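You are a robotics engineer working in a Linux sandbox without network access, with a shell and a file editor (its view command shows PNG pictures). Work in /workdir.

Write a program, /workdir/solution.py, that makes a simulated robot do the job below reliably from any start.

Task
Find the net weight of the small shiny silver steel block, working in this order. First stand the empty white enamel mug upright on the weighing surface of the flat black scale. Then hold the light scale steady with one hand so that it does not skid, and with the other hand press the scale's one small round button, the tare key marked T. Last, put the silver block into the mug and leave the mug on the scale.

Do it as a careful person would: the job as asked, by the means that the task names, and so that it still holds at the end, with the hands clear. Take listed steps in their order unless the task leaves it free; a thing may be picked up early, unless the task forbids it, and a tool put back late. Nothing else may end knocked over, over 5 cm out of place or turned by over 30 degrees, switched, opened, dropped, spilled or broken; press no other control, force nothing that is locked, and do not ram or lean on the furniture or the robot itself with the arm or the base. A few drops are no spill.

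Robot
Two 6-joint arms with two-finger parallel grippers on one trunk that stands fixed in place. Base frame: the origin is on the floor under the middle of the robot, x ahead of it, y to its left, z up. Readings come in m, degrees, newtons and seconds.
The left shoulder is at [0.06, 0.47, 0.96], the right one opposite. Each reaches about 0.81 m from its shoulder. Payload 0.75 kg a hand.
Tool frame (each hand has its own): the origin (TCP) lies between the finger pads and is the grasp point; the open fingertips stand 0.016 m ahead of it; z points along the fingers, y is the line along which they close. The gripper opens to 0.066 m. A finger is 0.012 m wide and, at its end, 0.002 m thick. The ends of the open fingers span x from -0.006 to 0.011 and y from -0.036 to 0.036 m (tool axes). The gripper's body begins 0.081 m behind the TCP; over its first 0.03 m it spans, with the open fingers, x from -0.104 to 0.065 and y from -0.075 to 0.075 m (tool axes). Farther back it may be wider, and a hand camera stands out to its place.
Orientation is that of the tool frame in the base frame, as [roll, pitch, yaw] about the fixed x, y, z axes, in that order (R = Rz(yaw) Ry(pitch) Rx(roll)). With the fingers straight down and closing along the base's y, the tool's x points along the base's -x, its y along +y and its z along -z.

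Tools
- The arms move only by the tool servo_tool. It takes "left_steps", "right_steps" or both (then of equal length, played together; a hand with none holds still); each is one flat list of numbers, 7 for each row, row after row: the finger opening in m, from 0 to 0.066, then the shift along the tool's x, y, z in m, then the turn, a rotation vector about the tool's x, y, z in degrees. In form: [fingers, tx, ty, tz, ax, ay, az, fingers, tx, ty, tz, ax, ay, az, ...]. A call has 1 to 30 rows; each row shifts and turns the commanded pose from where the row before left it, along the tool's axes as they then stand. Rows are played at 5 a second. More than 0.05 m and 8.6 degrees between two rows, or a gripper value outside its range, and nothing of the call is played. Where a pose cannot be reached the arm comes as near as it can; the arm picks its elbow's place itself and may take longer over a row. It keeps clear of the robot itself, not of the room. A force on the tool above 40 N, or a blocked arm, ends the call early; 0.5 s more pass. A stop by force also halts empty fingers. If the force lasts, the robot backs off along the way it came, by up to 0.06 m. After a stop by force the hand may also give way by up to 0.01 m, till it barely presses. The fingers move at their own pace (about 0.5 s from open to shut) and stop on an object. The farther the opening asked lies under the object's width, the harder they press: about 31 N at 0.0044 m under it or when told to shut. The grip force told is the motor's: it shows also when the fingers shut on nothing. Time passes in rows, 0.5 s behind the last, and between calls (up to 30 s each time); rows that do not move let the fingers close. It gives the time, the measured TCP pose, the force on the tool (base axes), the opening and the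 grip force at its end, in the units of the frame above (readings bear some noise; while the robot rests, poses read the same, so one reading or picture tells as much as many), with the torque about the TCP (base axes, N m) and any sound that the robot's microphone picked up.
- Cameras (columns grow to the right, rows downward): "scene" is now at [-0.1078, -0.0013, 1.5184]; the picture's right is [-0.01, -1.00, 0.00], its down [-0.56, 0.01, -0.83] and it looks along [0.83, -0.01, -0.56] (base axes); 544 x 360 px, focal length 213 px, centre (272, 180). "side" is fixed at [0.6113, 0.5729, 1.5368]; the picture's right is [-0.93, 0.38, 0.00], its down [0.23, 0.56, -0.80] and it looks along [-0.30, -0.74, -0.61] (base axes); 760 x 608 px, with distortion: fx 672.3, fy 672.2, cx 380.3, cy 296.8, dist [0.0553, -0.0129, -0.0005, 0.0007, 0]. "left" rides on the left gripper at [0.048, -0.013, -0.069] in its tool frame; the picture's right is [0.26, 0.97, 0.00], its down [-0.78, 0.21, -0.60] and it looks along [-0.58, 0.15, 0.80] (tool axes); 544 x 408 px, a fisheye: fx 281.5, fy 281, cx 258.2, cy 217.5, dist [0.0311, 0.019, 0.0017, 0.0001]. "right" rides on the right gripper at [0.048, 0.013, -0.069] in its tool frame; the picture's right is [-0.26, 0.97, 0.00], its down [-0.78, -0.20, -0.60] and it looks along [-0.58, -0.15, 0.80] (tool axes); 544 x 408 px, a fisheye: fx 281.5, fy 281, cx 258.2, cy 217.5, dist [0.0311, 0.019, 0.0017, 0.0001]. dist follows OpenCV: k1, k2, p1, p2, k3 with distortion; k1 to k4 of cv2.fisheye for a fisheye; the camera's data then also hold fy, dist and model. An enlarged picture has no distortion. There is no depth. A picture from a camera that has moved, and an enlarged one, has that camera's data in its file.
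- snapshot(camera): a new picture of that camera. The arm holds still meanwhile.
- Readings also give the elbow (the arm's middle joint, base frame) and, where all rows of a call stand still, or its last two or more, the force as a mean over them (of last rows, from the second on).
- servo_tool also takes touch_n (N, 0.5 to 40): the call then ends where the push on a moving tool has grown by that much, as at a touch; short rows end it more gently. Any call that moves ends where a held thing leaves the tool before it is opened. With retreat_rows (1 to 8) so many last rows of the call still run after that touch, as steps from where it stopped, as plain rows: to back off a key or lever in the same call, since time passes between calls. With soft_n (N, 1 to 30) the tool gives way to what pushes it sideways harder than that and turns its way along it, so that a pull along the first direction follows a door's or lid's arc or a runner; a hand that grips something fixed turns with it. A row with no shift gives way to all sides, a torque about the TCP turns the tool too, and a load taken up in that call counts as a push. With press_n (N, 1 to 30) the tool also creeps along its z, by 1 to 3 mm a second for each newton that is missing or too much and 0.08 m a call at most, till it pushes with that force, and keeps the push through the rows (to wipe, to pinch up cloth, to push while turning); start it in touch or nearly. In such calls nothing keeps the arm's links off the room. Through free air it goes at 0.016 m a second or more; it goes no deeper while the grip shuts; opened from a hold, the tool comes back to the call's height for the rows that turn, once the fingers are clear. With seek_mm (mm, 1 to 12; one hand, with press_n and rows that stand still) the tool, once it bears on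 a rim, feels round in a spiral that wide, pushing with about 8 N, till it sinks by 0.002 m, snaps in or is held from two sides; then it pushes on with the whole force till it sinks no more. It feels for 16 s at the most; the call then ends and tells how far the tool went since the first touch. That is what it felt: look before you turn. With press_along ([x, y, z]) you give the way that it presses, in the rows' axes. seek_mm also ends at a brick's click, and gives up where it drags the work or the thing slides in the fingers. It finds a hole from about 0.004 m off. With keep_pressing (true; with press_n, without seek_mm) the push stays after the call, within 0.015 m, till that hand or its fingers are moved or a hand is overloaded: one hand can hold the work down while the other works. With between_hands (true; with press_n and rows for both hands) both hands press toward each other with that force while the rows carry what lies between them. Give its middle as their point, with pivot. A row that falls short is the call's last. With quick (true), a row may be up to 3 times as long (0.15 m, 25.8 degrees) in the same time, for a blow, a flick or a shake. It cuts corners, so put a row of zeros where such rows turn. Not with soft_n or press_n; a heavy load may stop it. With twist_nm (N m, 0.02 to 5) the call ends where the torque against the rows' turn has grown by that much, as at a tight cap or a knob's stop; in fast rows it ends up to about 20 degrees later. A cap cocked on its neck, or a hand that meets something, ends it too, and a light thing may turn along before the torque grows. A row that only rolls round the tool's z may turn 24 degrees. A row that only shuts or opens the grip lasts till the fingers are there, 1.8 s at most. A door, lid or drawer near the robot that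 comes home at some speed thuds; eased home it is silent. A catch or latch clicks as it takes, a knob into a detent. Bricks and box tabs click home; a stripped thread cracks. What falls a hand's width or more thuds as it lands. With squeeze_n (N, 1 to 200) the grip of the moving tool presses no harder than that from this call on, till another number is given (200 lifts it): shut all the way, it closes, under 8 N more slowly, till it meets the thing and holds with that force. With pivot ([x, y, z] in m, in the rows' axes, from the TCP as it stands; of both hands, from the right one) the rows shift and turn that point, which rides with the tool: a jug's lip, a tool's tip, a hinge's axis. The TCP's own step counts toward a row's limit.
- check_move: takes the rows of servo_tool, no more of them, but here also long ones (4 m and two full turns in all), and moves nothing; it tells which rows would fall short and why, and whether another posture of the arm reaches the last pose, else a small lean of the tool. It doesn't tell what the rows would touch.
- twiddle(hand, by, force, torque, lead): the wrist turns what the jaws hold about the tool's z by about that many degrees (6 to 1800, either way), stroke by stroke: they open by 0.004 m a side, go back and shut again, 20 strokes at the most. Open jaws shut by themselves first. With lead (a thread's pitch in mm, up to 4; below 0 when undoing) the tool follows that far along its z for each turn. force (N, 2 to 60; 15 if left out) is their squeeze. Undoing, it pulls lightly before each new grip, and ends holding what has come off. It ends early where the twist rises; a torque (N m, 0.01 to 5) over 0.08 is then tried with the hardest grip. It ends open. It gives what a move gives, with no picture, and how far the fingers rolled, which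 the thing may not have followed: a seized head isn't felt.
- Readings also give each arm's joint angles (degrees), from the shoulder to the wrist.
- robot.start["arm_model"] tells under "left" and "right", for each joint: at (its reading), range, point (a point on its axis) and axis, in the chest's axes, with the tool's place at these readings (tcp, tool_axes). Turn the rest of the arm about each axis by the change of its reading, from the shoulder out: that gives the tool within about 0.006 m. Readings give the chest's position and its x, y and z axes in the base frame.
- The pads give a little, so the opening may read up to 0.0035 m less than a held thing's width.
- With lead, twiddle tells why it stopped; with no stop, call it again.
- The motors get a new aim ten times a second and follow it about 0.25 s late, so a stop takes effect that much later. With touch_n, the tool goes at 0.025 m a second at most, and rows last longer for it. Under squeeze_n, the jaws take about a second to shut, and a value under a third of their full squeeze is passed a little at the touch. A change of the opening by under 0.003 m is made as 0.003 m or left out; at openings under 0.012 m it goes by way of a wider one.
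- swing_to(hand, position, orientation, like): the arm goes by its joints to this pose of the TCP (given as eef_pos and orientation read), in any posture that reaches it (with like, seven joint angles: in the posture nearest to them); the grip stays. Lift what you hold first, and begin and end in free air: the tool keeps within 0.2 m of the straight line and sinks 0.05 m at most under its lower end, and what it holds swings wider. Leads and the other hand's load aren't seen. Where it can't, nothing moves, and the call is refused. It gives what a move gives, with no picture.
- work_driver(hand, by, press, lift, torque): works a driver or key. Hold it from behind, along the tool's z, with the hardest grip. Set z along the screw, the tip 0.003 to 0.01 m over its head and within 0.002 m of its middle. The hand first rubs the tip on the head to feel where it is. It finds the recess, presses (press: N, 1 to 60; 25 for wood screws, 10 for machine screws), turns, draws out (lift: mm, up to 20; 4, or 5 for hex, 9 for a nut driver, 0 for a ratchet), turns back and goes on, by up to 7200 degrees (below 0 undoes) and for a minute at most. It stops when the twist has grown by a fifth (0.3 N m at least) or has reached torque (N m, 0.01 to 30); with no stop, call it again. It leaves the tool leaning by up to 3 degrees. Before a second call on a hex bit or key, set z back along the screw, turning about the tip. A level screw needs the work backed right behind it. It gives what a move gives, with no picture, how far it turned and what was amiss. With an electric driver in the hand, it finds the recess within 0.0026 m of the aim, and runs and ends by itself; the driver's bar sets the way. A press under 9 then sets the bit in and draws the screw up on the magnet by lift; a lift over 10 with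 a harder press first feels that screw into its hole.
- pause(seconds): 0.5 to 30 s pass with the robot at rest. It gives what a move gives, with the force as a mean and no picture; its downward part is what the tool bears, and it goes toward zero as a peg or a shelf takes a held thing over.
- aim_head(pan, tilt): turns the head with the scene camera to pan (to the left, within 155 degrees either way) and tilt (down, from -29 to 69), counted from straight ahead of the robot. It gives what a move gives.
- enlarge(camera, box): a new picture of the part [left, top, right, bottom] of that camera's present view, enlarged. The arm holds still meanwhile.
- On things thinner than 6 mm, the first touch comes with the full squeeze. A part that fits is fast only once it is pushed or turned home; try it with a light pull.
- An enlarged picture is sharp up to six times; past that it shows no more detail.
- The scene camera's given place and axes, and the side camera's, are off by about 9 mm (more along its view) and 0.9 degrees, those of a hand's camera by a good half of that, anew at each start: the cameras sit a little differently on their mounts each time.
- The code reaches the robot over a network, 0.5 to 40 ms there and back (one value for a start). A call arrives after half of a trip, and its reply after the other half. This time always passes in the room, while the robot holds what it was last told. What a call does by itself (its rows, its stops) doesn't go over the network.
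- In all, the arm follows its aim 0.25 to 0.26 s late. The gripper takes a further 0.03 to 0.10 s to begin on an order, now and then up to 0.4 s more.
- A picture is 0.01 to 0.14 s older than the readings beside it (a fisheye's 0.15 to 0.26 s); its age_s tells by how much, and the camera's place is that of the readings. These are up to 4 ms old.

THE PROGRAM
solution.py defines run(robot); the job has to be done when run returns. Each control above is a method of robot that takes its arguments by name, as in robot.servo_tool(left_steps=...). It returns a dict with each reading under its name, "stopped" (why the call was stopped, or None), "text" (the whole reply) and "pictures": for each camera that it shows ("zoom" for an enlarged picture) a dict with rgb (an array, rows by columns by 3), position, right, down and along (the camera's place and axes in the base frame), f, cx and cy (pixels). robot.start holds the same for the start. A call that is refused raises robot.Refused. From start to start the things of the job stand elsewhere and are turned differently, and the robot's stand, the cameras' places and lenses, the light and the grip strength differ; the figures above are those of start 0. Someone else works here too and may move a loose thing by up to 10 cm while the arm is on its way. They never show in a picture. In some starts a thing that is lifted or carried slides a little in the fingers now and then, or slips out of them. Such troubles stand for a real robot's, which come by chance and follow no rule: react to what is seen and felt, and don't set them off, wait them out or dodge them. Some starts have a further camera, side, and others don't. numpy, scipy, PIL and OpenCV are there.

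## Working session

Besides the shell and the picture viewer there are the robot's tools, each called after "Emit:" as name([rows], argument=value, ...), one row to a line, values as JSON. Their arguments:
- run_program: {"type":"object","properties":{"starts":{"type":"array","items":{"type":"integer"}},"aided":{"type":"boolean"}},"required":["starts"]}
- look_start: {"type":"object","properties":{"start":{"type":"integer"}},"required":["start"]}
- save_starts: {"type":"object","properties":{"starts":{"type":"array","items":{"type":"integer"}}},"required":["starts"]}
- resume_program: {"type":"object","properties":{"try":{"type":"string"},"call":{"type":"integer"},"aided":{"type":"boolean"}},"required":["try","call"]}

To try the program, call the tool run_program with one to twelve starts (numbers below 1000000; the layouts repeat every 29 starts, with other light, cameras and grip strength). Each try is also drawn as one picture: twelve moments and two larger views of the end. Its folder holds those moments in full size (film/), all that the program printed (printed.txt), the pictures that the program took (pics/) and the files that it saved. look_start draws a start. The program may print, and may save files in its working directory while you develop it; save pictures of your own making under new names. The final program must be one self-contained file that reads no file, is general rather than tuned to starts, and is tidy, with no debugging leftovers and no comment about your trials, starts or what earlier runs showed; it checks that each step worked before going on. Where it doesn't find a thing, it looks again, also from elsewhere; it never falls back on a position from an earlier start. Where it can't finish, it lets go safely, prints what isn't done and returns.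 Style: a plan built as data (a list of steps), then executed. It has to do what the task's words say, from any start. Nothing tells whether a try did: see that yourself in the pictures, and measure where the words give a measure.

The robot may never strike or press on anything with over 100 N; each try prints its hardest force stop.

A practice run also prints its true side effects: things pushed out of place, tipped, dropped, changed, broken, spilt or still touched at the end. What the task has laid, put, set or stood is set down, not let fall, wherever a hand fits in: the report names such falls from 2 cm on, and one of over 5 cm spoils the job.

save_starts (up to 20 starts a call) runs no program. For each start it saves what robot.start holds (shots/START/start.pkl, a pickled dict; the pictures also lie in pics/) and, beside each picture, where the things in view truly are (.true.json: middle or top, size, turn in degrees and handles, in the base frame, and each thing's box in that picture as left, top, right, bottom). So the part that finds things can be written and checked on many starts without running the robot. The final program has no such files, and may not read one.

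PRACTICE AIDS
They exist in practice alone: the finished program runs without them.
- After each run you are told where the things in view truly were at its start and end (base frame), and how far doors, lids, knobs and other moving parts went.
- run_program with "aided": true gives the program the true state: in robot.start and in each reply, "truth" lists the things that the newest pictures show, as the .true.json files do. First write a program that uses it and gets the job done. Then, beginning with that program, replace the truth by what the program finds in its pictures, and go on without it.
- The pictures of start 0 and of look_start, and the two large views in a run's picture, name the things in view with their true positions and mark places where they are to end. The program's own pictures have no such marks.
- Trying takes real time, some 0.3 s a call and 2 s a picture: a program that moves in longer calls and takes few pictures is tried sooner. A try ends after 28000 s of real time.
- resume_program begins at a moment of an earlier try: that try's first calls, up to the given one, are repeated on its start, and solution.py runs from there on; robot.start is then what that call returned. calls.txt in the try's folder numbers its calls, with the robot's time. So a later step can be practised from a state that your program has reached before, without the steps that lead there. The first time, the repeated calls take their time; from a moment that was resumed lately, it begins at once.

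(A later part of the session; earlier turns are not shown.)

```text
truly, parts that move: parts scale tare button slides from 0 (shut) to 2 (open) mm: -0 at the start, -0 to 1.8 on the way, -0 at the end; dial gauge plunger slides from 0 (shut) to 30 (open) mm: -0 at the start, -0 to -0 on the way, -0 at the end; paint shaker switch turns from 0 (shut) to 50 (open) degrees: -0 at the start, -0 to -0 on the way, -0 at the end; tape drawer slides from 0 (shut) to 328 (open) mm: 0 at the start, 0 to 0 on the way, 0 at the end; screwdriver drawer slides from 0 (shut) to 328 (open) mm: -0 at the start, -0 to -0 on the way, -0 at the end; paint shaker cradle turns from -40 (shut) to 40 (open) degrees: -40 at the start, -40 to -40 on the way, -40 at the end; soldering station dial turns from 0 (shut) to 200 (open) degrees: 0 at the start, 0 to 0 on the way, 0 at the end; ultrasonic cleaner switch turns from 0 (shut) to 50 (open) degrees: -0 at the start, -0 to -0 on the way, -0 at the end
Done; the display shows a net weight of 140 g.

start 1016: the program ran to its end; ended at 224 s after 159 calls; force stops 0; side effects: none; picture: runs/034_start1016/film.png
truly, at the start (base frame, m): enamel mug middle [0.344, -0.073, 0.94], turned -110.0 degrees; parts scale pan top [0.528, 0.196, 0.918], turned -25.0 degrees; parts scale middle [0.52, 0.18, 0.909], turned -25.0 degrees; hydraulic shop press middle [-2.18, -0.47, 0.765], turned 90.0 degrees; parts scale tare button middle [0.534, 0.079, 0.919], slid to -0.0 (shut 0.0, open 0.002); steel spacer block middle [0.356, 0.212, 0.907], turned -150.0 degrees; wire splice with sleeve middle [0.4, -0.55, 0.907], turned 100.0 degrees; tinned lug on a board middle [0.4, -0.37, 0.911], turned -90.0 degrees;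 dial gauge plunger middle [0.55, -0.29, 1.054], slid to -0.0 (shut 0.0, open 0.03); solder spool middle [0.5, -0.403, 0.914], turned -90.0 degrees; dial gauge stand middle [0.563, -0.29, 0.995], turned -90.0 degrees; tapper spindle middle [0.46, -0.81, 1.06], slid to 0.0 (shut 0.0, open 0.012); finishing rag middle [0.533, 0.364, 0.902], its own corners [[0.613, 0.328, 0.901], [0.609, 0.328, 0.903], [0.46, 0.331, 0.901], [0.457, 0.334, 0.901]], 55% lying open; tapper crank middle [0.46, -0.869, 1.151], turned to 0.0 degrees (shut 0.0, open 4320.0); paint shaker switch middle [0.654, 0.11, 0.929], turned to -0.0 degrees (shut 0.0, open 50.0); powder coated bracket middle [0.34, 0.55, 0.917], turned 100.0 degrees
truly, at the end (base frame, m): enamel mug middle [0.535, 0.211, 0.958], turned -28.0 degrees; parts scale pan top [0.528, 0.196, 0.918], turned -25.0 degrees; parts scale middle [0.521, 0.18, 0.909], turned -25.0 degrees; hydraulic shop press middle [-2.18, -0.47, 0.765], turned 90.0 degrees; parts scale tare button middle [0.533, 0.078, 0.919], slid to -0.0 (shut 0.0, open 0.002); steel spacer block middle [0.526, 0.218, 0.929], turned -41.0 degrees; powder coated bracket middle [0.34, 0.55, 0.917], turned 100.0 degrees; wire splice with sleeve middle [0.4, -0.55, 0.907], turned 100.0 degrees; tinned lug on a board middle [0.4, -0.37, 0.911], turned -90.0 degrees; gummed carburetor middle [0.42, 0.65, 0.926], turned 105.0 degrees; solder spool middle [0.5, -0.403, 0.914], turned -90.0 degrees; dial gauge plunger middle [0.55, -0.29, 1.054], slid to -0.0 (shut 0.0, open 0.03); finishing rag middle [0.532, 0.363, 0.902], its own corners [[0.613, 0.328, 0.901], [0.609, 0.329, 0.903], [0.452, 0.333, 0.902], [0.457, 0.331, 0.901]], 55% lying open; tapper spindle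 middle [0.46, -0.81, 1.06], slid to 0.0 (shut 0.0, open 0.012); dial gauge stand middle [0.563, -0.29, 0.995], turned -90.0 degrees
truly, parts that move: parts scale tare button slides from 0 (shut) to 2 (open) mm: -0 at the start, -0 to 2 on the way, -0 at the end; dial gauge plunger slides from 0 (shut) to 30 (open) mm: -0 at the start, -0 to -0 on the way, -0 at the end; tapper spindle slides from 0 (shut) to 12 (open) mm: 0 at the start, 0 to 0 on the way, 0 at the end; tapper crank turns from 0 (shut) to 4320 (open) degrees: 0 at the start, 0 to 0 on the way, 0 at the end; paint shaker switch turns from 0 (shut) to 50 (open) degrees: -0 at the start, -0 to -0 on the way, -0 at the end; paint shaker cradle turns from -40 (shut) to 40 (open) degrees: -40 at the start, -40 to -40 on the way, -40 at the end; ultrasonic cleaner switch turns from 0 (shut) to 50 (open) degrees: -0 at the start, -0 to -0 on the way, -0 at the end; tape drawer slides from 0 (shut) to 328 (open) mm: 0 at the start, 0 to 0 on the way, 0 at the end
Done; the display shows a net weight of 140 g.

start 1017: the program ran to its end; ended at 238 s after 188 calls; force stops 0; side effects: none; picture: runs/034_start1017/film.png
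truly, at the start (base frame, m): enamel mug middle [0.33, -0.127, 0.94], turned 172.0 degrees; parts scale pan top [0.535, 0.074, 0.918], turned 7.0 degrees; parts scale middle [0.537, 0.056, 0.909], turned 7.0 degrees; hydraulic shop press middle [-2.18, -0.57, 0.765], turned 90.0 degrees; parts scale tare button middle [0.603, -0.022, 0.919], slid to -0.0 (shut 0.0, open 0.002); steel spacer block middle [0.306, -0.042, 0.907], turned 83.0 degrees; finishing rag middle [0.533, 0.264, 0.902], its own corners [[0.613, 0.228, 0.901], [0.609, 0.228, 0.903], [0.46, 0.231, 0.901], [0.457, 0.234, 0.901]], 55% lying open; dial gauge plunger middle [0.55, -0.39, 1.054], slid to -0.0 (shut 0.0, open 0.03); powder coated bracket middle [0.34, 0.45, 0.917], turned 100.0 degrees
truly, at the end (base frame, m): enamel mug middle [0.523, 0.081, 0.958], turned -154.0 degrees; parts scale pan top [0.536, 0.073, 0.918], turned 7.0 degrees; parts scale middle [0.539, 0.055, 0.909], turned 7.0 degrees; hydraulic shop press middle [-2.18, -0.57, 0.765], turned 90.0 degrees; parts scale tare button middle [0.604, -0.023, 0.919], slid to -0.0 (shut 0.0, open 0.002); steel spacer block middle [0.551, 0.078, 0.943], turned -38.0 degrees; powder coated bracket middle [0.34, 0.45, 0.917], turned 100.0 degrees; tinned lug on a board middle [0.4, -0.47, 0.911], turned -90.0 degrees; gummed carburetor middle [0.42, 0.55, 0.926], turned 105.0 degrees; dial gauge plunger middle [0.55, -0.39, 1.054], slid to -0.0 (shut 0.0, open 0.03); wire splice with sleeve middle [0.4, -0.65, 0.907], turned 100.0 degrees; solder spool middle [0.5, -0.503, 0.914], turned -90.0 degrees; dial gauge stand middle [0.563, -0.39, 0.995], turned -90.0 degrees; finishing rag middle [0.533, 0.264, 0.902], its own corners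 [[0.613, 0.228, 0.901], [0.609, 0.228, 0.903], [0.46, 0.231, 0.901], [0.457, 0.234, 0.901]], 55% lying open; rusty coat hook middle [0.4, 0.8, 0.919], turned 110.0 degrees
truly, parts that move: parts scale tare button slides from 0 (shut) to 2 (open) mm: -0 at the start, -0 to 1.6 on the way, -0 at the end; dial gauge plunger slides from 0 (shut) to 30 (open) mm: -0 at the start, -0 to -0 on the way, -0 at the end; paint shaker switch turns from 0 (shut) to 50 (open) degrees: -0 at the start, -0 to -0 on the way, -0 at the end; paint shaker cradle turns from -40 (shut) to 40 (open) degrees: -40 at the start, -40 to -40 on the way, -40 at the end; tape drawer slides from 0 (shut) to 328 (open) mm: 0 at the start, 0 to 0 on the way, 0 at the end; ultrasonic cleaner switch turns from 0 (shut) to 50 (open) degrees: -0 at the start, -0 to -0 on the way, -0 at the end; screwdriver drawer slides from 0 (shut) to 328 (open) mm: -0 at the start, -0 to -0 on the way, -0 at the end; soldering station dial turns from 0 (shut) to 200 (open) degrees: 0 at the start, 0 to 0 on the way, 0 at the end
Trying to hold the scale and press its tare key: the right arm was stopped: stopped in row 3 (left hand): the held thing left the tool; the commanded pose is now the measured one
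Done; the display shows a net weight of 140 g.

start 1018: the program ran to its end; ended at 215 s after 150 calls; force stops 1, the hardest at 40 N; side effects: none; picture: runs/034_start1018/film.png
truly, at the start (base frame, m): enamel mug middle [0.408, -0.115, 0.94], turned 177.0 degrees; parts scale pan top [0.493, 0.069, 0.918], turned 134.0 degrees; parts scale middle [0.506, 0.082, 0.909], turned 134.0 degrees; hydraulic shop press middle [-2.18, -0.57, 0.765], turned 90.0 degrees; parts scale tare button middle [0.529, 0.181, 0.919], slid to -0.0 (shut 0.0, open 0.002); steel spacer block middle [0.332, -0.003, 0.907], turned 16.0 degrees; tinned lug on a board middle [0.4, -0.47, 0.911], turned -90.0 degrees; dial gauge plunger middle [0.55, -0.39, 1.054], slid to -0.0 (shut 0.0, open 0.03); solder spool middle [0.5, -0.503, 0.914], turned -90.0 degrees; wire splice with sleeve middle [0.4, -0.65, 0.907], turned 100.0 degrees; dial gauge stand middle [0.563, -0.39, 0.995], turned -90.0 degrees; finishing rag middle [0.533, 0.264, 0.902], its own corners [[0.613, 0.228, 0.901], [0.609, 0.228, 0.903], [0.46, 0.231, 0.901], [0.457, 0.234, 0.901]], 55% lying open; powder coated bracket middle [0.34, 0.45, 0.917], turned 100.0 degrees
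truly, at the end (base frame, m): enamel mug middle [0.472, 0.055, 0.958], turned -139.0 degrees; parts scale pan top [0.494, 0.071, 0.918], turned 135.0 degrees; parts scale middle [0.507, 0.083, 0.909], turned 135.0 degrees; hydraulic shop press middle [-2.18, -0.57, 0.765], turned 90.0 degrees; parts scale tare button middle [0.53, 0.183, 0.919], slid to -0.0 (shut 0.0, open 0.002); steel spacer block middle [0.483, 0.048, 0.942], turned 80.0 degrees; powder coated bracket middle [0.34, 0.45, 0.917], turned 100.0 degrees; tinned lug on a board middle [0.4, -0.47, 0.911], turned -90.0 degrees; gummed carburetor middle [0.42, 0.55, 0.926], turned 105.0 degrees; dial gauge plunger middle [0.55, -0.39, 1.054], slid to -0.0 (shut 0.0, open 0.03); wire splice with sleeve middle [0.4, -0.65, 0.907], turned 100.0 degrees; solder spool middle [0.5, -0.503, 0.914], turned -90.0 degrees; dial gauge stand middle [0.563, -0.39, 0.995], turned -90.0 degrees; finishing rag middle [0.533, 0.264, 0.902], its own corners [[0.613, 0.228, 0.901], [0.609, 0.228, 0.903], [0.46, 0.231, 0.901], [0.457, 0.234, 0.901]], 55% lying open; rusty coat hook middle [0.4, 0.8, 0.919], turned 110.0 degrees
truly, parts that move: parts scale tare button slides from 0 (shut) to 2 (open) mm: -0 at the start, -0 to 2 on the way, -0 at the end; dial gauge plunger slides from 0 (shut) to 30 (open) mm: -0 at the start, -0 to -0 on the way, -0 at the end; paint shaker switch turns from 0 (shut) to 50 (open) degrees: -0 at the start, -0 to -0 on the way, -0 at the end; paint shaker cradle turns from -40 (shut) to 40 (open) degrees: -40 at the start, -40 to -40 on the way, -40 at the end; tape drawer slides from 0 (shut) to 328 (open) mm: 0 at the start, 0 to 0 on the way, 0 at the end; screwdriver drawer slides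 from 0 (shut) to 328 (open) mm: -0 at the start, -0 to -0 on the way, -0 at the end; soldering station dial turns from 0 (shut) to 200 (open) degrees: 0 at the start, 0 to 0 on the way, 0 at the end; ultrasonic cleaner switch turns from 0 (shut) to 50 (open) degrees: -0 at the start, -0 to -0 on the way, -0 at the end
Done; the display shows a net weight of 140 g.

start 1019: the program ran to its end; ended at 269 s after 199 calls; force stops 0; side effects: none; picture: runs/034_start1019/film.png
truly, at the start (base frame, m): enamel mug middle [0.407, -0.09, 0.94], turned 138.0 degrees; parts scale pan top [0.472, 0.112, 0.918], turned -173.0 degrees; parts scale middle [0.47, 0.13, 0.909], turned -173.0 degrees; hydraulic shop press middle [-2.18, -0.52, 0.765], turned 90.0 degrees; parts scale tare button middle [0.405, 0.209, 0.919], slid to -0.0 (shut 0.0, open 0.002); steel spacer block middle [0.339, 0.158, 0.907], turned 97.0 degrees; tinned lug on a board middle [0.4, -0.42, 0.911], turned -90.0 degrees; wire splice with sleeve middle [0.4, -0.6, 0.907], turned 100.0 degrees; dial gauge plunger middle [0.55, -0.34, 1.054], slid to -0.0 (shut 0.0, open 0.03); solder spool middle [0.5, -0.453, 0.914], turned -90.0 degrees; dial gauge stand middle [0.563, -0.34, 0.995], turned -90.0 degrees; finishing rag middle [0.533, 0.314, 0.902], its own corners [[0.613, 0.278, 0.901], [0.609, 0.278, 0.903], [0.46, 0.281, 0.901], [0.457, 0.284, 0.901]], 55% lying open; tapper spindle middle [0.46, -0.86, 1.06], slid to 0.0 (shut 0.0, open 0.012)
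truly, at the end (base frame, m): enamel mug middle [0.458, 0.11, 0.958], turned -157.0 degrees; parts scale pan top [0.472, 0.112, 0.918], turned -173.0 degrees; parts scale middle [0.47, 0.13, 0.909], turned -173.0 degrees; hydraulic shop press middle [-2.18, -0.52, 0.765], turned 90.0 degrees; parts scale tare button middle [0.405, 0.209, 0.919], slid to -0.0 (shut 0.0, open 0.002); steel spacer block middle [0.485, 0.105, 0.938], turned -130.0 degrees; powder coated bracket middle [0.34, 0.5, 0.917], turned 100.0 degrees; tinned lug on a board middle [0.4, -0.42, 0.911], turned -90.0 degrees; gummed carburetor middle [0.42, 0.6, 0.926], turned 105.0 degrees; wire splice with sleeve middle [0.4, -0.6, 0.907], turned 100.0 degrees; dial gauge plunger middle [0.55, -0.34, 1.054], slid to -0.0 (shut 0.0, open 0.03); solder spool middle [0.5, -0.453, 0.914], turned -90.0 degrees; dial gauge stand middle [0.563, -0.34, 0.995], turned -90.0 degrees; finishing rag middle [0.533, 0.314, 0.902], its own corners [[0.613, 0.278, 0.901], [0.609, 0.278, 0.903], [0.46, 0.281, 0.901], [0.457, 0.284, 0.901]], 55% lying open
truly, parts that move: parts scale tare button slides from 0 (shut) to 2 (open) mm: -0 at the start, -0 to 1.5 on the way, -0 at the end; dial gauge plunger slides from 0 (shut) to 30 (open) mm: -0 at the start, -0 to -0 on the way, -0 at the end; tapper spindle slides from 0 (shut) to 12 (open) mm: 0 at the start, 0 to 0 on the way, 0 at the end; paint shaker switch turns from 0 (shut) to 50 (open) degrees: -0 at the start, -0 to -0 on the way, -0 at the end; tape drawer slides from 0 (shut) to 328 (open) mm: 0 at the start, 0 to 0 on the way, 0 at the end; ultrasonic cleaner switch turns from 0 (shut) to 50 (open) degrees: -0 at the start, -0 to -0 on the way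, -0 at the end; paint shaker cradle turns from -40 (shut) to 40 (open) degrees: -40 at the start, -40 to -40 on the way, -40 at the end; screwdriver drawer slides from 0 (shut) to 328 (open) mm: -0 at the start, -0 to -0 on the way, -0 at the end
Trying to hold the scale and press its tare key: the mug has been moved
Done; the display shows a net weight of 140 g.

start 1020: the program ran to its end; ended at 228 s after 172 calls; force stops 0; side effects: none; picture: runs/034_start1020/film.png
truly, at the start (base frame, m): enamel mug middle [0.436, 0.097, 0.94], turned 95.0 degrees; parts scale pan top [0.549, 0.311, 0.918], turned -3.0 degrees; parts scale middle [0.548, 0.293, 0.909], turned -3.0 degrees; hydraulic shop press middle [-2.18, -0.37, 0.765], turned 90.0 degrees; parts scale tare button middle [0.598, 0.204, 0.919], slid to -0.0 (shut 0.0, open 0.002); steel spacer block middle [0.311, 0.262, 0.907], turned 94.0 degrees; wire splice with sleeve middle [0.4, -0.45, 0.907], turned 100.0 degrees; tapper spindle middle [0.46, -0.71, 1.06], slid to 0.0 (shut 0.0, open 0.012); tinned lug on a board middle [0.4, -0.27, 0.911], turned -90.0 degrees; tapper crank middle [0.46, -0.769, 1.151], turned to 0.0 degrees (shut 0.0, open 4320.0); solder spool middle [0.5, -0.303, 0.914], turned -90.0 degrees; dial gauge plunger middle [0.55, -0.19, 1.054], slid to -0.0 (shut 0.0, open 0.03); finishing rag middle [0.533, 0.464, 0.902], its own corners [[0.613, 0.428, 0.901], [0.609, 0.428, 0.903], [0.46, 0.431, 0.901], [0.457, 0.434, 0.901]], 55% lying open; powder coated bracket middle [0.34, 0.65, 0.917], turned 100.0 degrees; marker drawer middle [0.476, -0.548, 0.765], slid to 0.0 (shut 0.0, open 0.328); paint shaker switch middle [0.654, 0.21, 0.929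], turned to -0.0 degrees (shut 0.0, open 50.0)
truly, at the end (base frame, m): enamel mug middle [0.47, 0.298, 0.958], turned 129.0 degrees; parts scale pan top [0.489, 0.271, 0.918], turned -5.0 degrees; parts scale middle [0.487, 0.253, 0.909], turned -5.0 degrees; hydraulic shop press middle [-2.18, -0.37, 0.765], turned 90.0 degrees; parts scale tare button middle [0.534, 0.163, 0.919], slid to -0.0 (shut 0.0, open 0.002); steel spacer block middle [0.486, 0.289, 0.929], turned 155.0 degrees; wire splice with sleeve middle [0.4, -0.45, 0.907], turned 100.0 degrees; powder coated bracket middle [0.34, 0.65, 0.917], turned 100.0 degrees; tinned lug on a board middle [0.4, -0.27, 0.911], turned -90.0 degrees; tapper crank middle [0.46, -0.769, 1.151], turned to 0.0 degrees (shut 0.0, open 4320.0); finishing rag middle [0.533, 0.464, 0.902], its own corners [[0.613, 0.428, 0.901], [0.609, 0.428, 0.903], [0.46, 0.431, 0.901], [0.457, 0.434, 0.901]], 55% lying open; gummed carburetor middle [0.42, 0.75, 0.926], turned 105.0 degrees; solder spool middle [0.5, -0.303, 0.914], turned -90.0 degrees; dial gauge plunger middle [0.55, -0.19, 1.054], slid to -0.0 (shut 0.0, open 0.03)
truly, parts that move: parts scale tare button slides from 0 (shut) to 2 (open) mm: -0 at the start, -0 to 1.7 on the way, -0 at the end; tapper spindle slides from 0 (shut) to 12 (open) mm: 0 at the start, 0 to 0 on the way, 0 at the end; tapper crank turns from 0 (shut) to 4320 (open) degrees: 0 at the start, 0 to 0 on the way, 0 at the end; dial gauge plunger slides from 0 (shut) to 30 (open) mm: -0 at the start, -0 to -0 on the way, -0 at the end; marker drawer slides from 0 (shut) to 328 (open) mm: 0 at the start, 0 to 0 on the way, 0 at the end; paint shaker switch turns from 0 (shut) to 50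 (open) degrees: -0 at the start, -0 to -0 on the way, -0 at the end; paint shaker cradle turns from -40 (shut) to 40 (open) degrees: -40 at the start, -40 to -40 on the way, -40 at the end; ultrasonic cleaner switch turns from 0 (shut) to 50 (open) degrees: -0 at the start, -0 to -0 on the way, -0 at the end
Trying to have the scale within reach of both hands: the scale has been moved
Done; the display shows a net weight of 140 g.

start 1021: the program ran to its end; ended at 236 s after 169 calls; force stops 0; side effects: none; picture: runs/034_start1021/film.png
truly, at the start (base frame, m): enamel mug middle [0.42, 0.021, 0.94], turned 148.0 degrees; parts scale pan top [0.534, 0.258, 0.918], turned -2.0 degrees; parts scale middle [0.533, 0.24, 0.909], turned -2.0 degrees; parts scale tare button middle [0.586, 0.152, 0.919], slid to -0.0 (shut 0.0, open 0.002); steel spacer block middle [0.303, 0.291, 0.907], turned 59.0 degrees; wire splice with sleeve middle [0.4, -0.45, 0.907], turned 100.0 degrees; tapper spindle middle [0.46, -0.71, 1.06], slid to 0.0 (shut 0.0, open 0.012); tinned lug on a board middle [0.4, -0.27, 0.911], turned -90.0 degrees; tapper crank middle [0.46, -0.769, 1.151], turned to 0.0 degrees (shut 0.0, open 4320.0); solder spool middle [0.5, -0.303, 0.914], turned -90.0 degrees; dial gauge plunger middle [0.55, -0.19, 1.054], slid to -0.0 (shut 0.0, open 0.03); finishing rag middle [0.533, 0.464, 0.902], its own corners [[0.613, 0.428, 0.901], [0.609, 0.428, 0.903], [0.46, 0.431, 0.901], [0.457, 0.434, 0.901]], 55% lying open; paint shaker switch middle [0.654, 0.21, 0.929], turned to -0.0 degrees (shut 0.0, open 50.0); marker drawer middle [0.476, -0.548, 0.765], slid to 0.0 (shut 0.0, open 0.328); powder coated bracket middle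 [0.34, 0.65, 0.917], turned 100.0 degrees; dial gauge stand middle [0.563, -0.19, 0.995], turned -90.0 degrees
truly, at the end (base frame, m): enamel mug middle [0.514, 0.278, 0.958], turned 176.0 degrees; parts scale pan top [0.534, 0.258, 0.918], turned -2.0 degrees; parts scale middle [0.533, 0.24, 0.909], turned -2.0 degrees; parts scale tare button middle [0.586, 0.152, 0.919], slid to -0.0 (shut 0.0, open 0.002); steel spacer block middle [0.533, 0.274, 0.929], turned 148.0 degrees; wire splice with sleeve middle [0.4, -0.45, 0.907], turned 100.0 degrees; powder coated bracket middle [0.34, 0.65, 0.917], turned 100.0 degrees; tapper spindle middle [0.46, -0.71, 1.06], slid to 0.0 (shut 0.0, open 0.012); tinned lug on a board middle [0.4, -0.27, 0.911], turned -90.0 degrees; tapper crank middle [0.46, -0.769, 1.151], turned to 0.0 degrees (shut 0.0, open 4320.0); finishing rag middle [0.533, 0.464, 0.902], its own corners [[0.613, 0.428, 0.901], [0.609, 0.428, 0.903], [0.46, 0.431, 0.901], [0.457, 0.434, 0.901]], 55% lying open; gummed carburetor middle [0.42, 0.75, 0.926], turned 105.0 degrees; solder spool middle [0.5, -0.303, 0.914], turned -90.0 degrees; dial gauge plunger middle [0.55, -0.19, 1.054], slid to -0.0 (shut 0.0, open 0.03)
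truly, parts that move: parts scale tare button slides from 0 (shut) to 2 (open) mm: -0 at the start, -0 to 1.8 on the way, -0 at the end; tapper spindle slides from 0 (shut) to 12 (open) mm: 0 at the start, 0 to 0 on the way, 0 at the end; tapper crank turns from 0 (shut) to 4320 (open) degrees: 0 at the start, 0 to 0 on the way, 0 at the end; dial gauge plunger slides from 0 (shut) to 30 (open) mm: -0 at the start, -0 to -0 on the way, -0 at the end; paint shaker switch turns from 0 (shut) to 50 (open) degrees: -0 at the start, -0 to -0 on the way, -0 at the end; marker drawer slides from 0 (shut) to 328 (open) mm: 0 at the start, 0 to 0 on the way, 0 at the end; paint shaker cradle turns from -40 (shut) to 40 (open) degrees: -40 at the start, -40 to -40 on the way, -40 at the end; ultrasonic cleaner switch turns from 0 (shut) to 50 (open) degrees: -0 at the start, -0 to -0 on the way, -0 at the end
Done; the display shows a net weight of 147 g.

start 1022: the program ran to its end; ended at 269 s after 195 calls; force stops 0; side effects: none; picture: runs/034_start1022/film.png
truly, at the start (base frame, m): enamel mug middle [0.434, -0.121, 0.94], turned 57.0 degrees; parts scale pan top [0.428, 0.19, 0.918], turned 76.0 degrees; parts scale middle [0.445, 0.186, 0.909], turned 76.0 degrees; parts scale tare button middle [0.542, 0.219, 0.919], slid to -0.0 (shut 0.0, open 0.002); steel spacer block middle [0.368, 0.021, 0.907], turned -51.0 degrees; wire splice with sleeve middle [0.4, -0.55, 0.907], turned 100.0 degrees; tinned lug on a board middle [0.4, -0.37, 0.911], turned -90.0 degrees; dial gauge plunger middle [0.55, -0.29, 1.054], slid to -0.0 (shut 0.0, open 0.03); solder spool middle [0.5, -0.403, 0.914], turned -90.0 degrees; tapper spindle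 middle [0.46, -0.81, 1.06], slid to 0.0 (shut 0.0, open 0.012); dial gauge stand middle [0.563, -0.29, 0.995], turned -90.0 degrees; finishing rag middle [0.533, 0.364, 0.902], its own corners [[0.613, 0.328, 0.901], [0.609, 0.328, 0.903], [0.46, 0.331, 0.901], [0.457, 0.334, 0.901]], 55% lying open; paint shaker switch middle [0.654, 0.11, 0.929], turned to -0.0 degrees (shut 0.0, open 50.0); powder coated bracket middle [0.34, 0.55, 0.917], turned 100.0 degrees
truly, at the end (base frame, m): enamel mug middle [0.4, 0.182, 0.958], turned 169.0 degrees; parts scale pan top [0.428, 0.19, 0.918], turned 76.0 degrees; parts scale middle [0.445, 0.186, 0.909], turned 76.0 degrees; parts scale tare button middle [0.542, 0.219, 0.919], slid to -0.0 (shut 0.0, open 0.002); steel spacer block middle [0.419, 0.177, 0.929], turned -40.0 degrees; powder coated bracket middle [0.34, 0.55, 0.917], turned 100.0 degrees; wire splice with sleeve middle [0.4, -0.55, 0.907], turned 100.0 degrees; tinned lug on a board middle [0.4, -0.37, 0.911], turned -90.0 degrees; gummed carburetor middle [0.42, 0.65, 0.926], turned 105.0 degrees; solder spool middle [0.5, -0.403, 0.914], turned -90.0 degrees; dial gauge plunger middle [0.55, -0.29, 1.054], slid to -0.0 (shut 0.0, open 0.03); finishing rag middle [0.533, 0.364, 0.902], its own corners [[0.613, 0.328, 0.901], [0.609, 0.328, 0.903], [0.46, 0.331, 0.901], [0.457, 0.334, 0.901]], 55% lying open; tapper spindle middle [0.46, -0.81, 1.06], slid to 0.0 (shut 0.0, open 0.012); dial gauge stand middle [0.563, -0.29, 0.995], turned -90.0 degrees; tapper crank middle [0.46, -0.869, 1.151], turned to 0.0 degrees (shut 0.0, open 4320.0)
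truly, parts that move: parts scale tare button slides from 0 (shut) to 2 (open) mm: -0 at the start, -0 to 1.1 on the way, -0 at the end; dial gauge plunger slides from 0 (shut) to 30 (open) mm: -0 at the start, -0 to -0 on the way, -0 at the end; tapper spindle slides from 0 (shut) to 12 (open) mm: 0 at the start, 0 to 0 on the way, 0 at the end; paint shaker switch turns from 0 (shut) to 50 (open) degrees: -0 at the start, -0 to -0 on the way, -0 at the end; tape drawer slides from 0 (shut) to 328 (open) mm: 0 at the start, 0 to 0 on the way, 0 at the end; screwdriver drawer slides from 0 (shut) to 328 (open) mm: -0 at the start, -0 to -0 on the way, -0 at the end; paint shaker cradle turns from -40 (shut) to 40 (open) degrees: -40 at the start, -40 to -40 on the way, -40 at the end; soldering station dial turns from 0 (shut) to 200 (open) degrees: 0 at the start, 0 to 0 on the way, 0 at the end
Done; the display shows a net weight of 140 g.

start 1023: the program ran to its end; ended at 384 s after 280 calls; force stops 0; side effects: none; picture: runs/034_start1023/film.png
truly, at the start (base frame, m): enamel mug middle [0.405, -0.138, 0.94], turned -168.0 degrees; parts scale pan top [0.495, 0.119, 0.918], turned 116.0 degrees; parts scale middle [0.511, 0.127, 0.909], turned 116.0 degrees; parts scale tare button middle [0.564, 0.214, 0.919], slid to -0.0 (shut 0.0, open 0.002); steel spacer block middle [0.297, 0.106, 0.907], turned 81.0 degrees; dial gauge plunger middle [0.55, -0.34, 1.054], slid to -0.0 (shut 0.0, open 0.03); finishing rag middle [0.533, 0.314, 0.902], its own corners [[0.613, 0.278, 0.901], [0.609, 0.278, 0.903], [0.46, 0.281, 0.901], [0.457, 0.284, 0.901]], 55% lying open; tinned lug on a board middle [0.4, -0.42, 0.911], turned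 -90.0 degrees; soldering iron lead middle [0.624, -0.194, 0.906]; dial gauge stand middle [0.563, -0.34, 0.995], turned -90.0 degrees
truly, at the end (base frame, m): enamel mug middle [0.487, 0.12, 0.958], turned 173.0 degrees; parts scale pan top [0.499, 0.12, 0.918], turned 118.0 degrees; parts scale middle [0.515, 0.128, 0.909], turned 118.0 degrees; parts scale tare button middle [0.565, 0.217, 0.919], slid to -0.0 (shut 0.0, open 0.002); steel spacer block middle [0.512, 0.107, 0.942], turned -36.0 degrees; powder coated bracket middle [0.34, 0.5, 0.917], turned 100.0 degrees; tinned lug on a board middle [0.4, -0.42, 0.911], turned -90.0 degrees; gummed carburetor middle [0.42, 0.6, 0.926], turned 105.0 degrees; wire splice with sleeve middle [0.4, -0.6, 0.907], turned 100.0 degrees; dial gauge plunger middle [0.55, -0.34, 1.054], slid to -0.0 (shut 0.0, open 0.03); solder spool middle [0.5, -0.453, 0.914], turned -90.0 degrees; dial gauge stand middle [0.563, -0.34, 0.995], turned -90.0 degrees; finishing rag middle [0.533, 0.314, 0.902], its own corners [[0.613, 0.278, 0.901], [0.609, 0.278, 0.903], [0.46, 0.281, 0.901], [0.457, 0.284, 0.901]], 55% lying open
truly, parts that move: parts scale tare button slides from 0 (shut) to 2 (open) mm: -0 at the start, -0 to 2 on the way, -0 at the end; dial gauge plunger slides from 0 (shut) to 30 (open) mm: -0 at the start, -0 to -0 on the way, -0 at the end; paint shaker switch turns from 0 (shut) to 50 (open) degrees: -0 at the start, -0 to -0 on the way, -0 at the end; paint shaker cradle turns from -40 (shut) to 40 (open) degrees: -40 at the start, -40 to -40 on the way, -40 at the end; tape drawer slides from 0 (shut) to 328 (open) mm: 0 at the start, 0 to 0 on the way, 0 at the end; screwdriver drawer slides from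 0 (shut) to 328 (open) mm: -0 at the start, -0 to -0 on the way, -0 at the end; soldering station dial turns from 0 (shut) to 200 (open) degrees: 0 at the start, 0 to 0 on the way, 0 at the end; ultrasonic cleaner switch turns from 0 (shut) to 50 (open) degrees: -0 at the start, -0 to -0 on the way, -0 at the end
Trying to stand the mug on the scale: the mug is not where it was
Trying to hold the scale and press its tare key: the display shows -2 g
Done; the display shows a net weight of 140 g.
```

```bash
cd /workdir && ls runs/034_start1021 runs/034_start1021/pics | head -120; cat runs/034_start1021/calls.txt | cut -c1-150 | sed -n 60,175p
```

```text
runs/034_start1021:
calls.txt
film
film.png
pics
printed.txt
solution.py

runs/034_start1021/pics:
000_left.json
000_left.png
000_right.json
000_right.png
000_scene.json
000_scene.png
000_side.json
000_side.png
004_scene.json
004_scene.png
005_zoom.json
005_zoom.png
010_left.json
010_left.png
016_zoom.json
016_zoom.png
021_left.json
021_left.png
026_left.json
026_left.png
031_left.json
031_left.png
045_zoom.json
045_zoom.png
059_zoom.json
059_zoom.png
064_right.json
064_right.png
074_left.json
074_left.png
084_right.json
084_right.png
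085_zoom.json
085_zoom.png
104_left.json
104_left.png
105_zoom.json
105_zoom.png
108_left.json
108_left.png
109_zoom.json
109_zoom.png
133_zoom.json
133_zoom.png
134_zoom.json
134_zoom.png
139_left.json
139_left.png
143_left.json
143_left.png
149_zoom.json
149_zoom.png
154_left.json
154_left.png
158_left.json
158_left.png
163_left.json
163_left.png
164_zoom.json
164_zoom.png
175_left.json
175_left.png
188_zoom.json
188_zoom.png
189_zoom.json
189_zoom.png
193_left.json
193_left.png
60 84.0 s pause
61 84.0 s snapshot
62 86.8 s servo_tool
63 87.6 s servo_tool
64 91.1 s servo_tool
65 91.8 s swing_to
66 96.4 s servo_tool
67 97.4 s servo_tool
68 98.4 s pause
69 98.4 s snapshot
70 98.6 s enlarge
71 100.2 s servo_tool
72 102.5 s servo_tool
73 103.4 s servo_tool
74 104.4 s servo_tool
75 105.5 s servo_tool
76 106.6 s servo_tool
77 107.7 s servo_tool
78 108.9 s servo_tool
79 110.0 s servo_tool
80 111.1 s servo_tool
81 112.3 s servo_tool
82 113.4 s servo_tool
83 116.7 s servo_tool
84 117.7 s servo_tool
85 118.7 s pause
86 118.7 s snapshot
87 119.0 s enlarge
88 120.6 s servo_tool
89 121.6 s pause
90 121.6 s snapshot
91 121.9 s enlarge
92 123.5 s servo_tool
93 124.8 s servo_tool
94 126.0 s servo_tool
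95 126.9 s servo_tool
96 127.8 s servo_tool
97 128.8 s pause
98 130.0 s servo_tool
99 131.1 s servo_tool
100 132.2 s servo_tool
101 133.4 s servo_tool
102 134.4 s pause
103 136.1 s servo_tool
104 137.1 s servo_tool
105 140.0 s servo_tool
106 140.7 s swing_to
107 142.6 s servo_tool
108 143.8 s servo_tool
109 147.9 s servo_tool
110 148.6 s swing_to
111 148.7 s enlarge
112 149.4 s enlarge
113 153.6 s servo_tool
114 154.8 s servo_tool
115 155.8 s pause
116 155.8 s snapshot
117 160.7 s servo_tool
118 161.8 s servo_tool
119 162.8 s pause
120 162.8 s snapshot
121 164.8 s servo_tool
122 165.6 s servo_tool
123 168.1 s servo_tool
124 168.8 s swing_to
125 168.8 s enlarge
126 176.2 s servo_tool
127 177.2 s servo_tool
128 178.2 s pause
129 178.2 s snapshot
130 181.4 s servo_tool
131 182.6 s servo_tool
132 183.6 s pause
133 183.6 s snapshot
134 192.7 s servo_tool
135 194.0 s servo_tool
136 195.0 s pause
137 195.1 s snapshot
138 195.2 s enlarge
139 196.6 s servo_tool
140 197.7 s servo_tool
141 198.9 s servo_tool
142 199.8 s servo_tool
143 200.7 s servo_tool
144 202.1 s servo_tool
145 207.2 s servo_tool
146 208.2 s servo_tool
147 209.3 s pause
148 209.3 s snapshot
149 210.6 s servo_tool
150 211.9 s servo_tool
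151 213.1 s servo_tool
152 214.0 s servo_tool
153 214.9 s servo_tool
154 216.8 s servo_tool
155 218.1 s servo_tool
156 219.8 s servo_tool
157 220.5 s servo_tool
158 222.9 s servo_tool
159 223.6 s swing_to
160 223.6 s enlarge
161 225.1 s enlarge
162 228.3 s servo_tool
163 229.4 s servo_tool
164 230.4 s pause
165 230.5 s snapshot
166 232.4 s servo_tool
167 233.1 s servo_tool
168 235.6 s servo_tool
169 236.4 s swing_to
```

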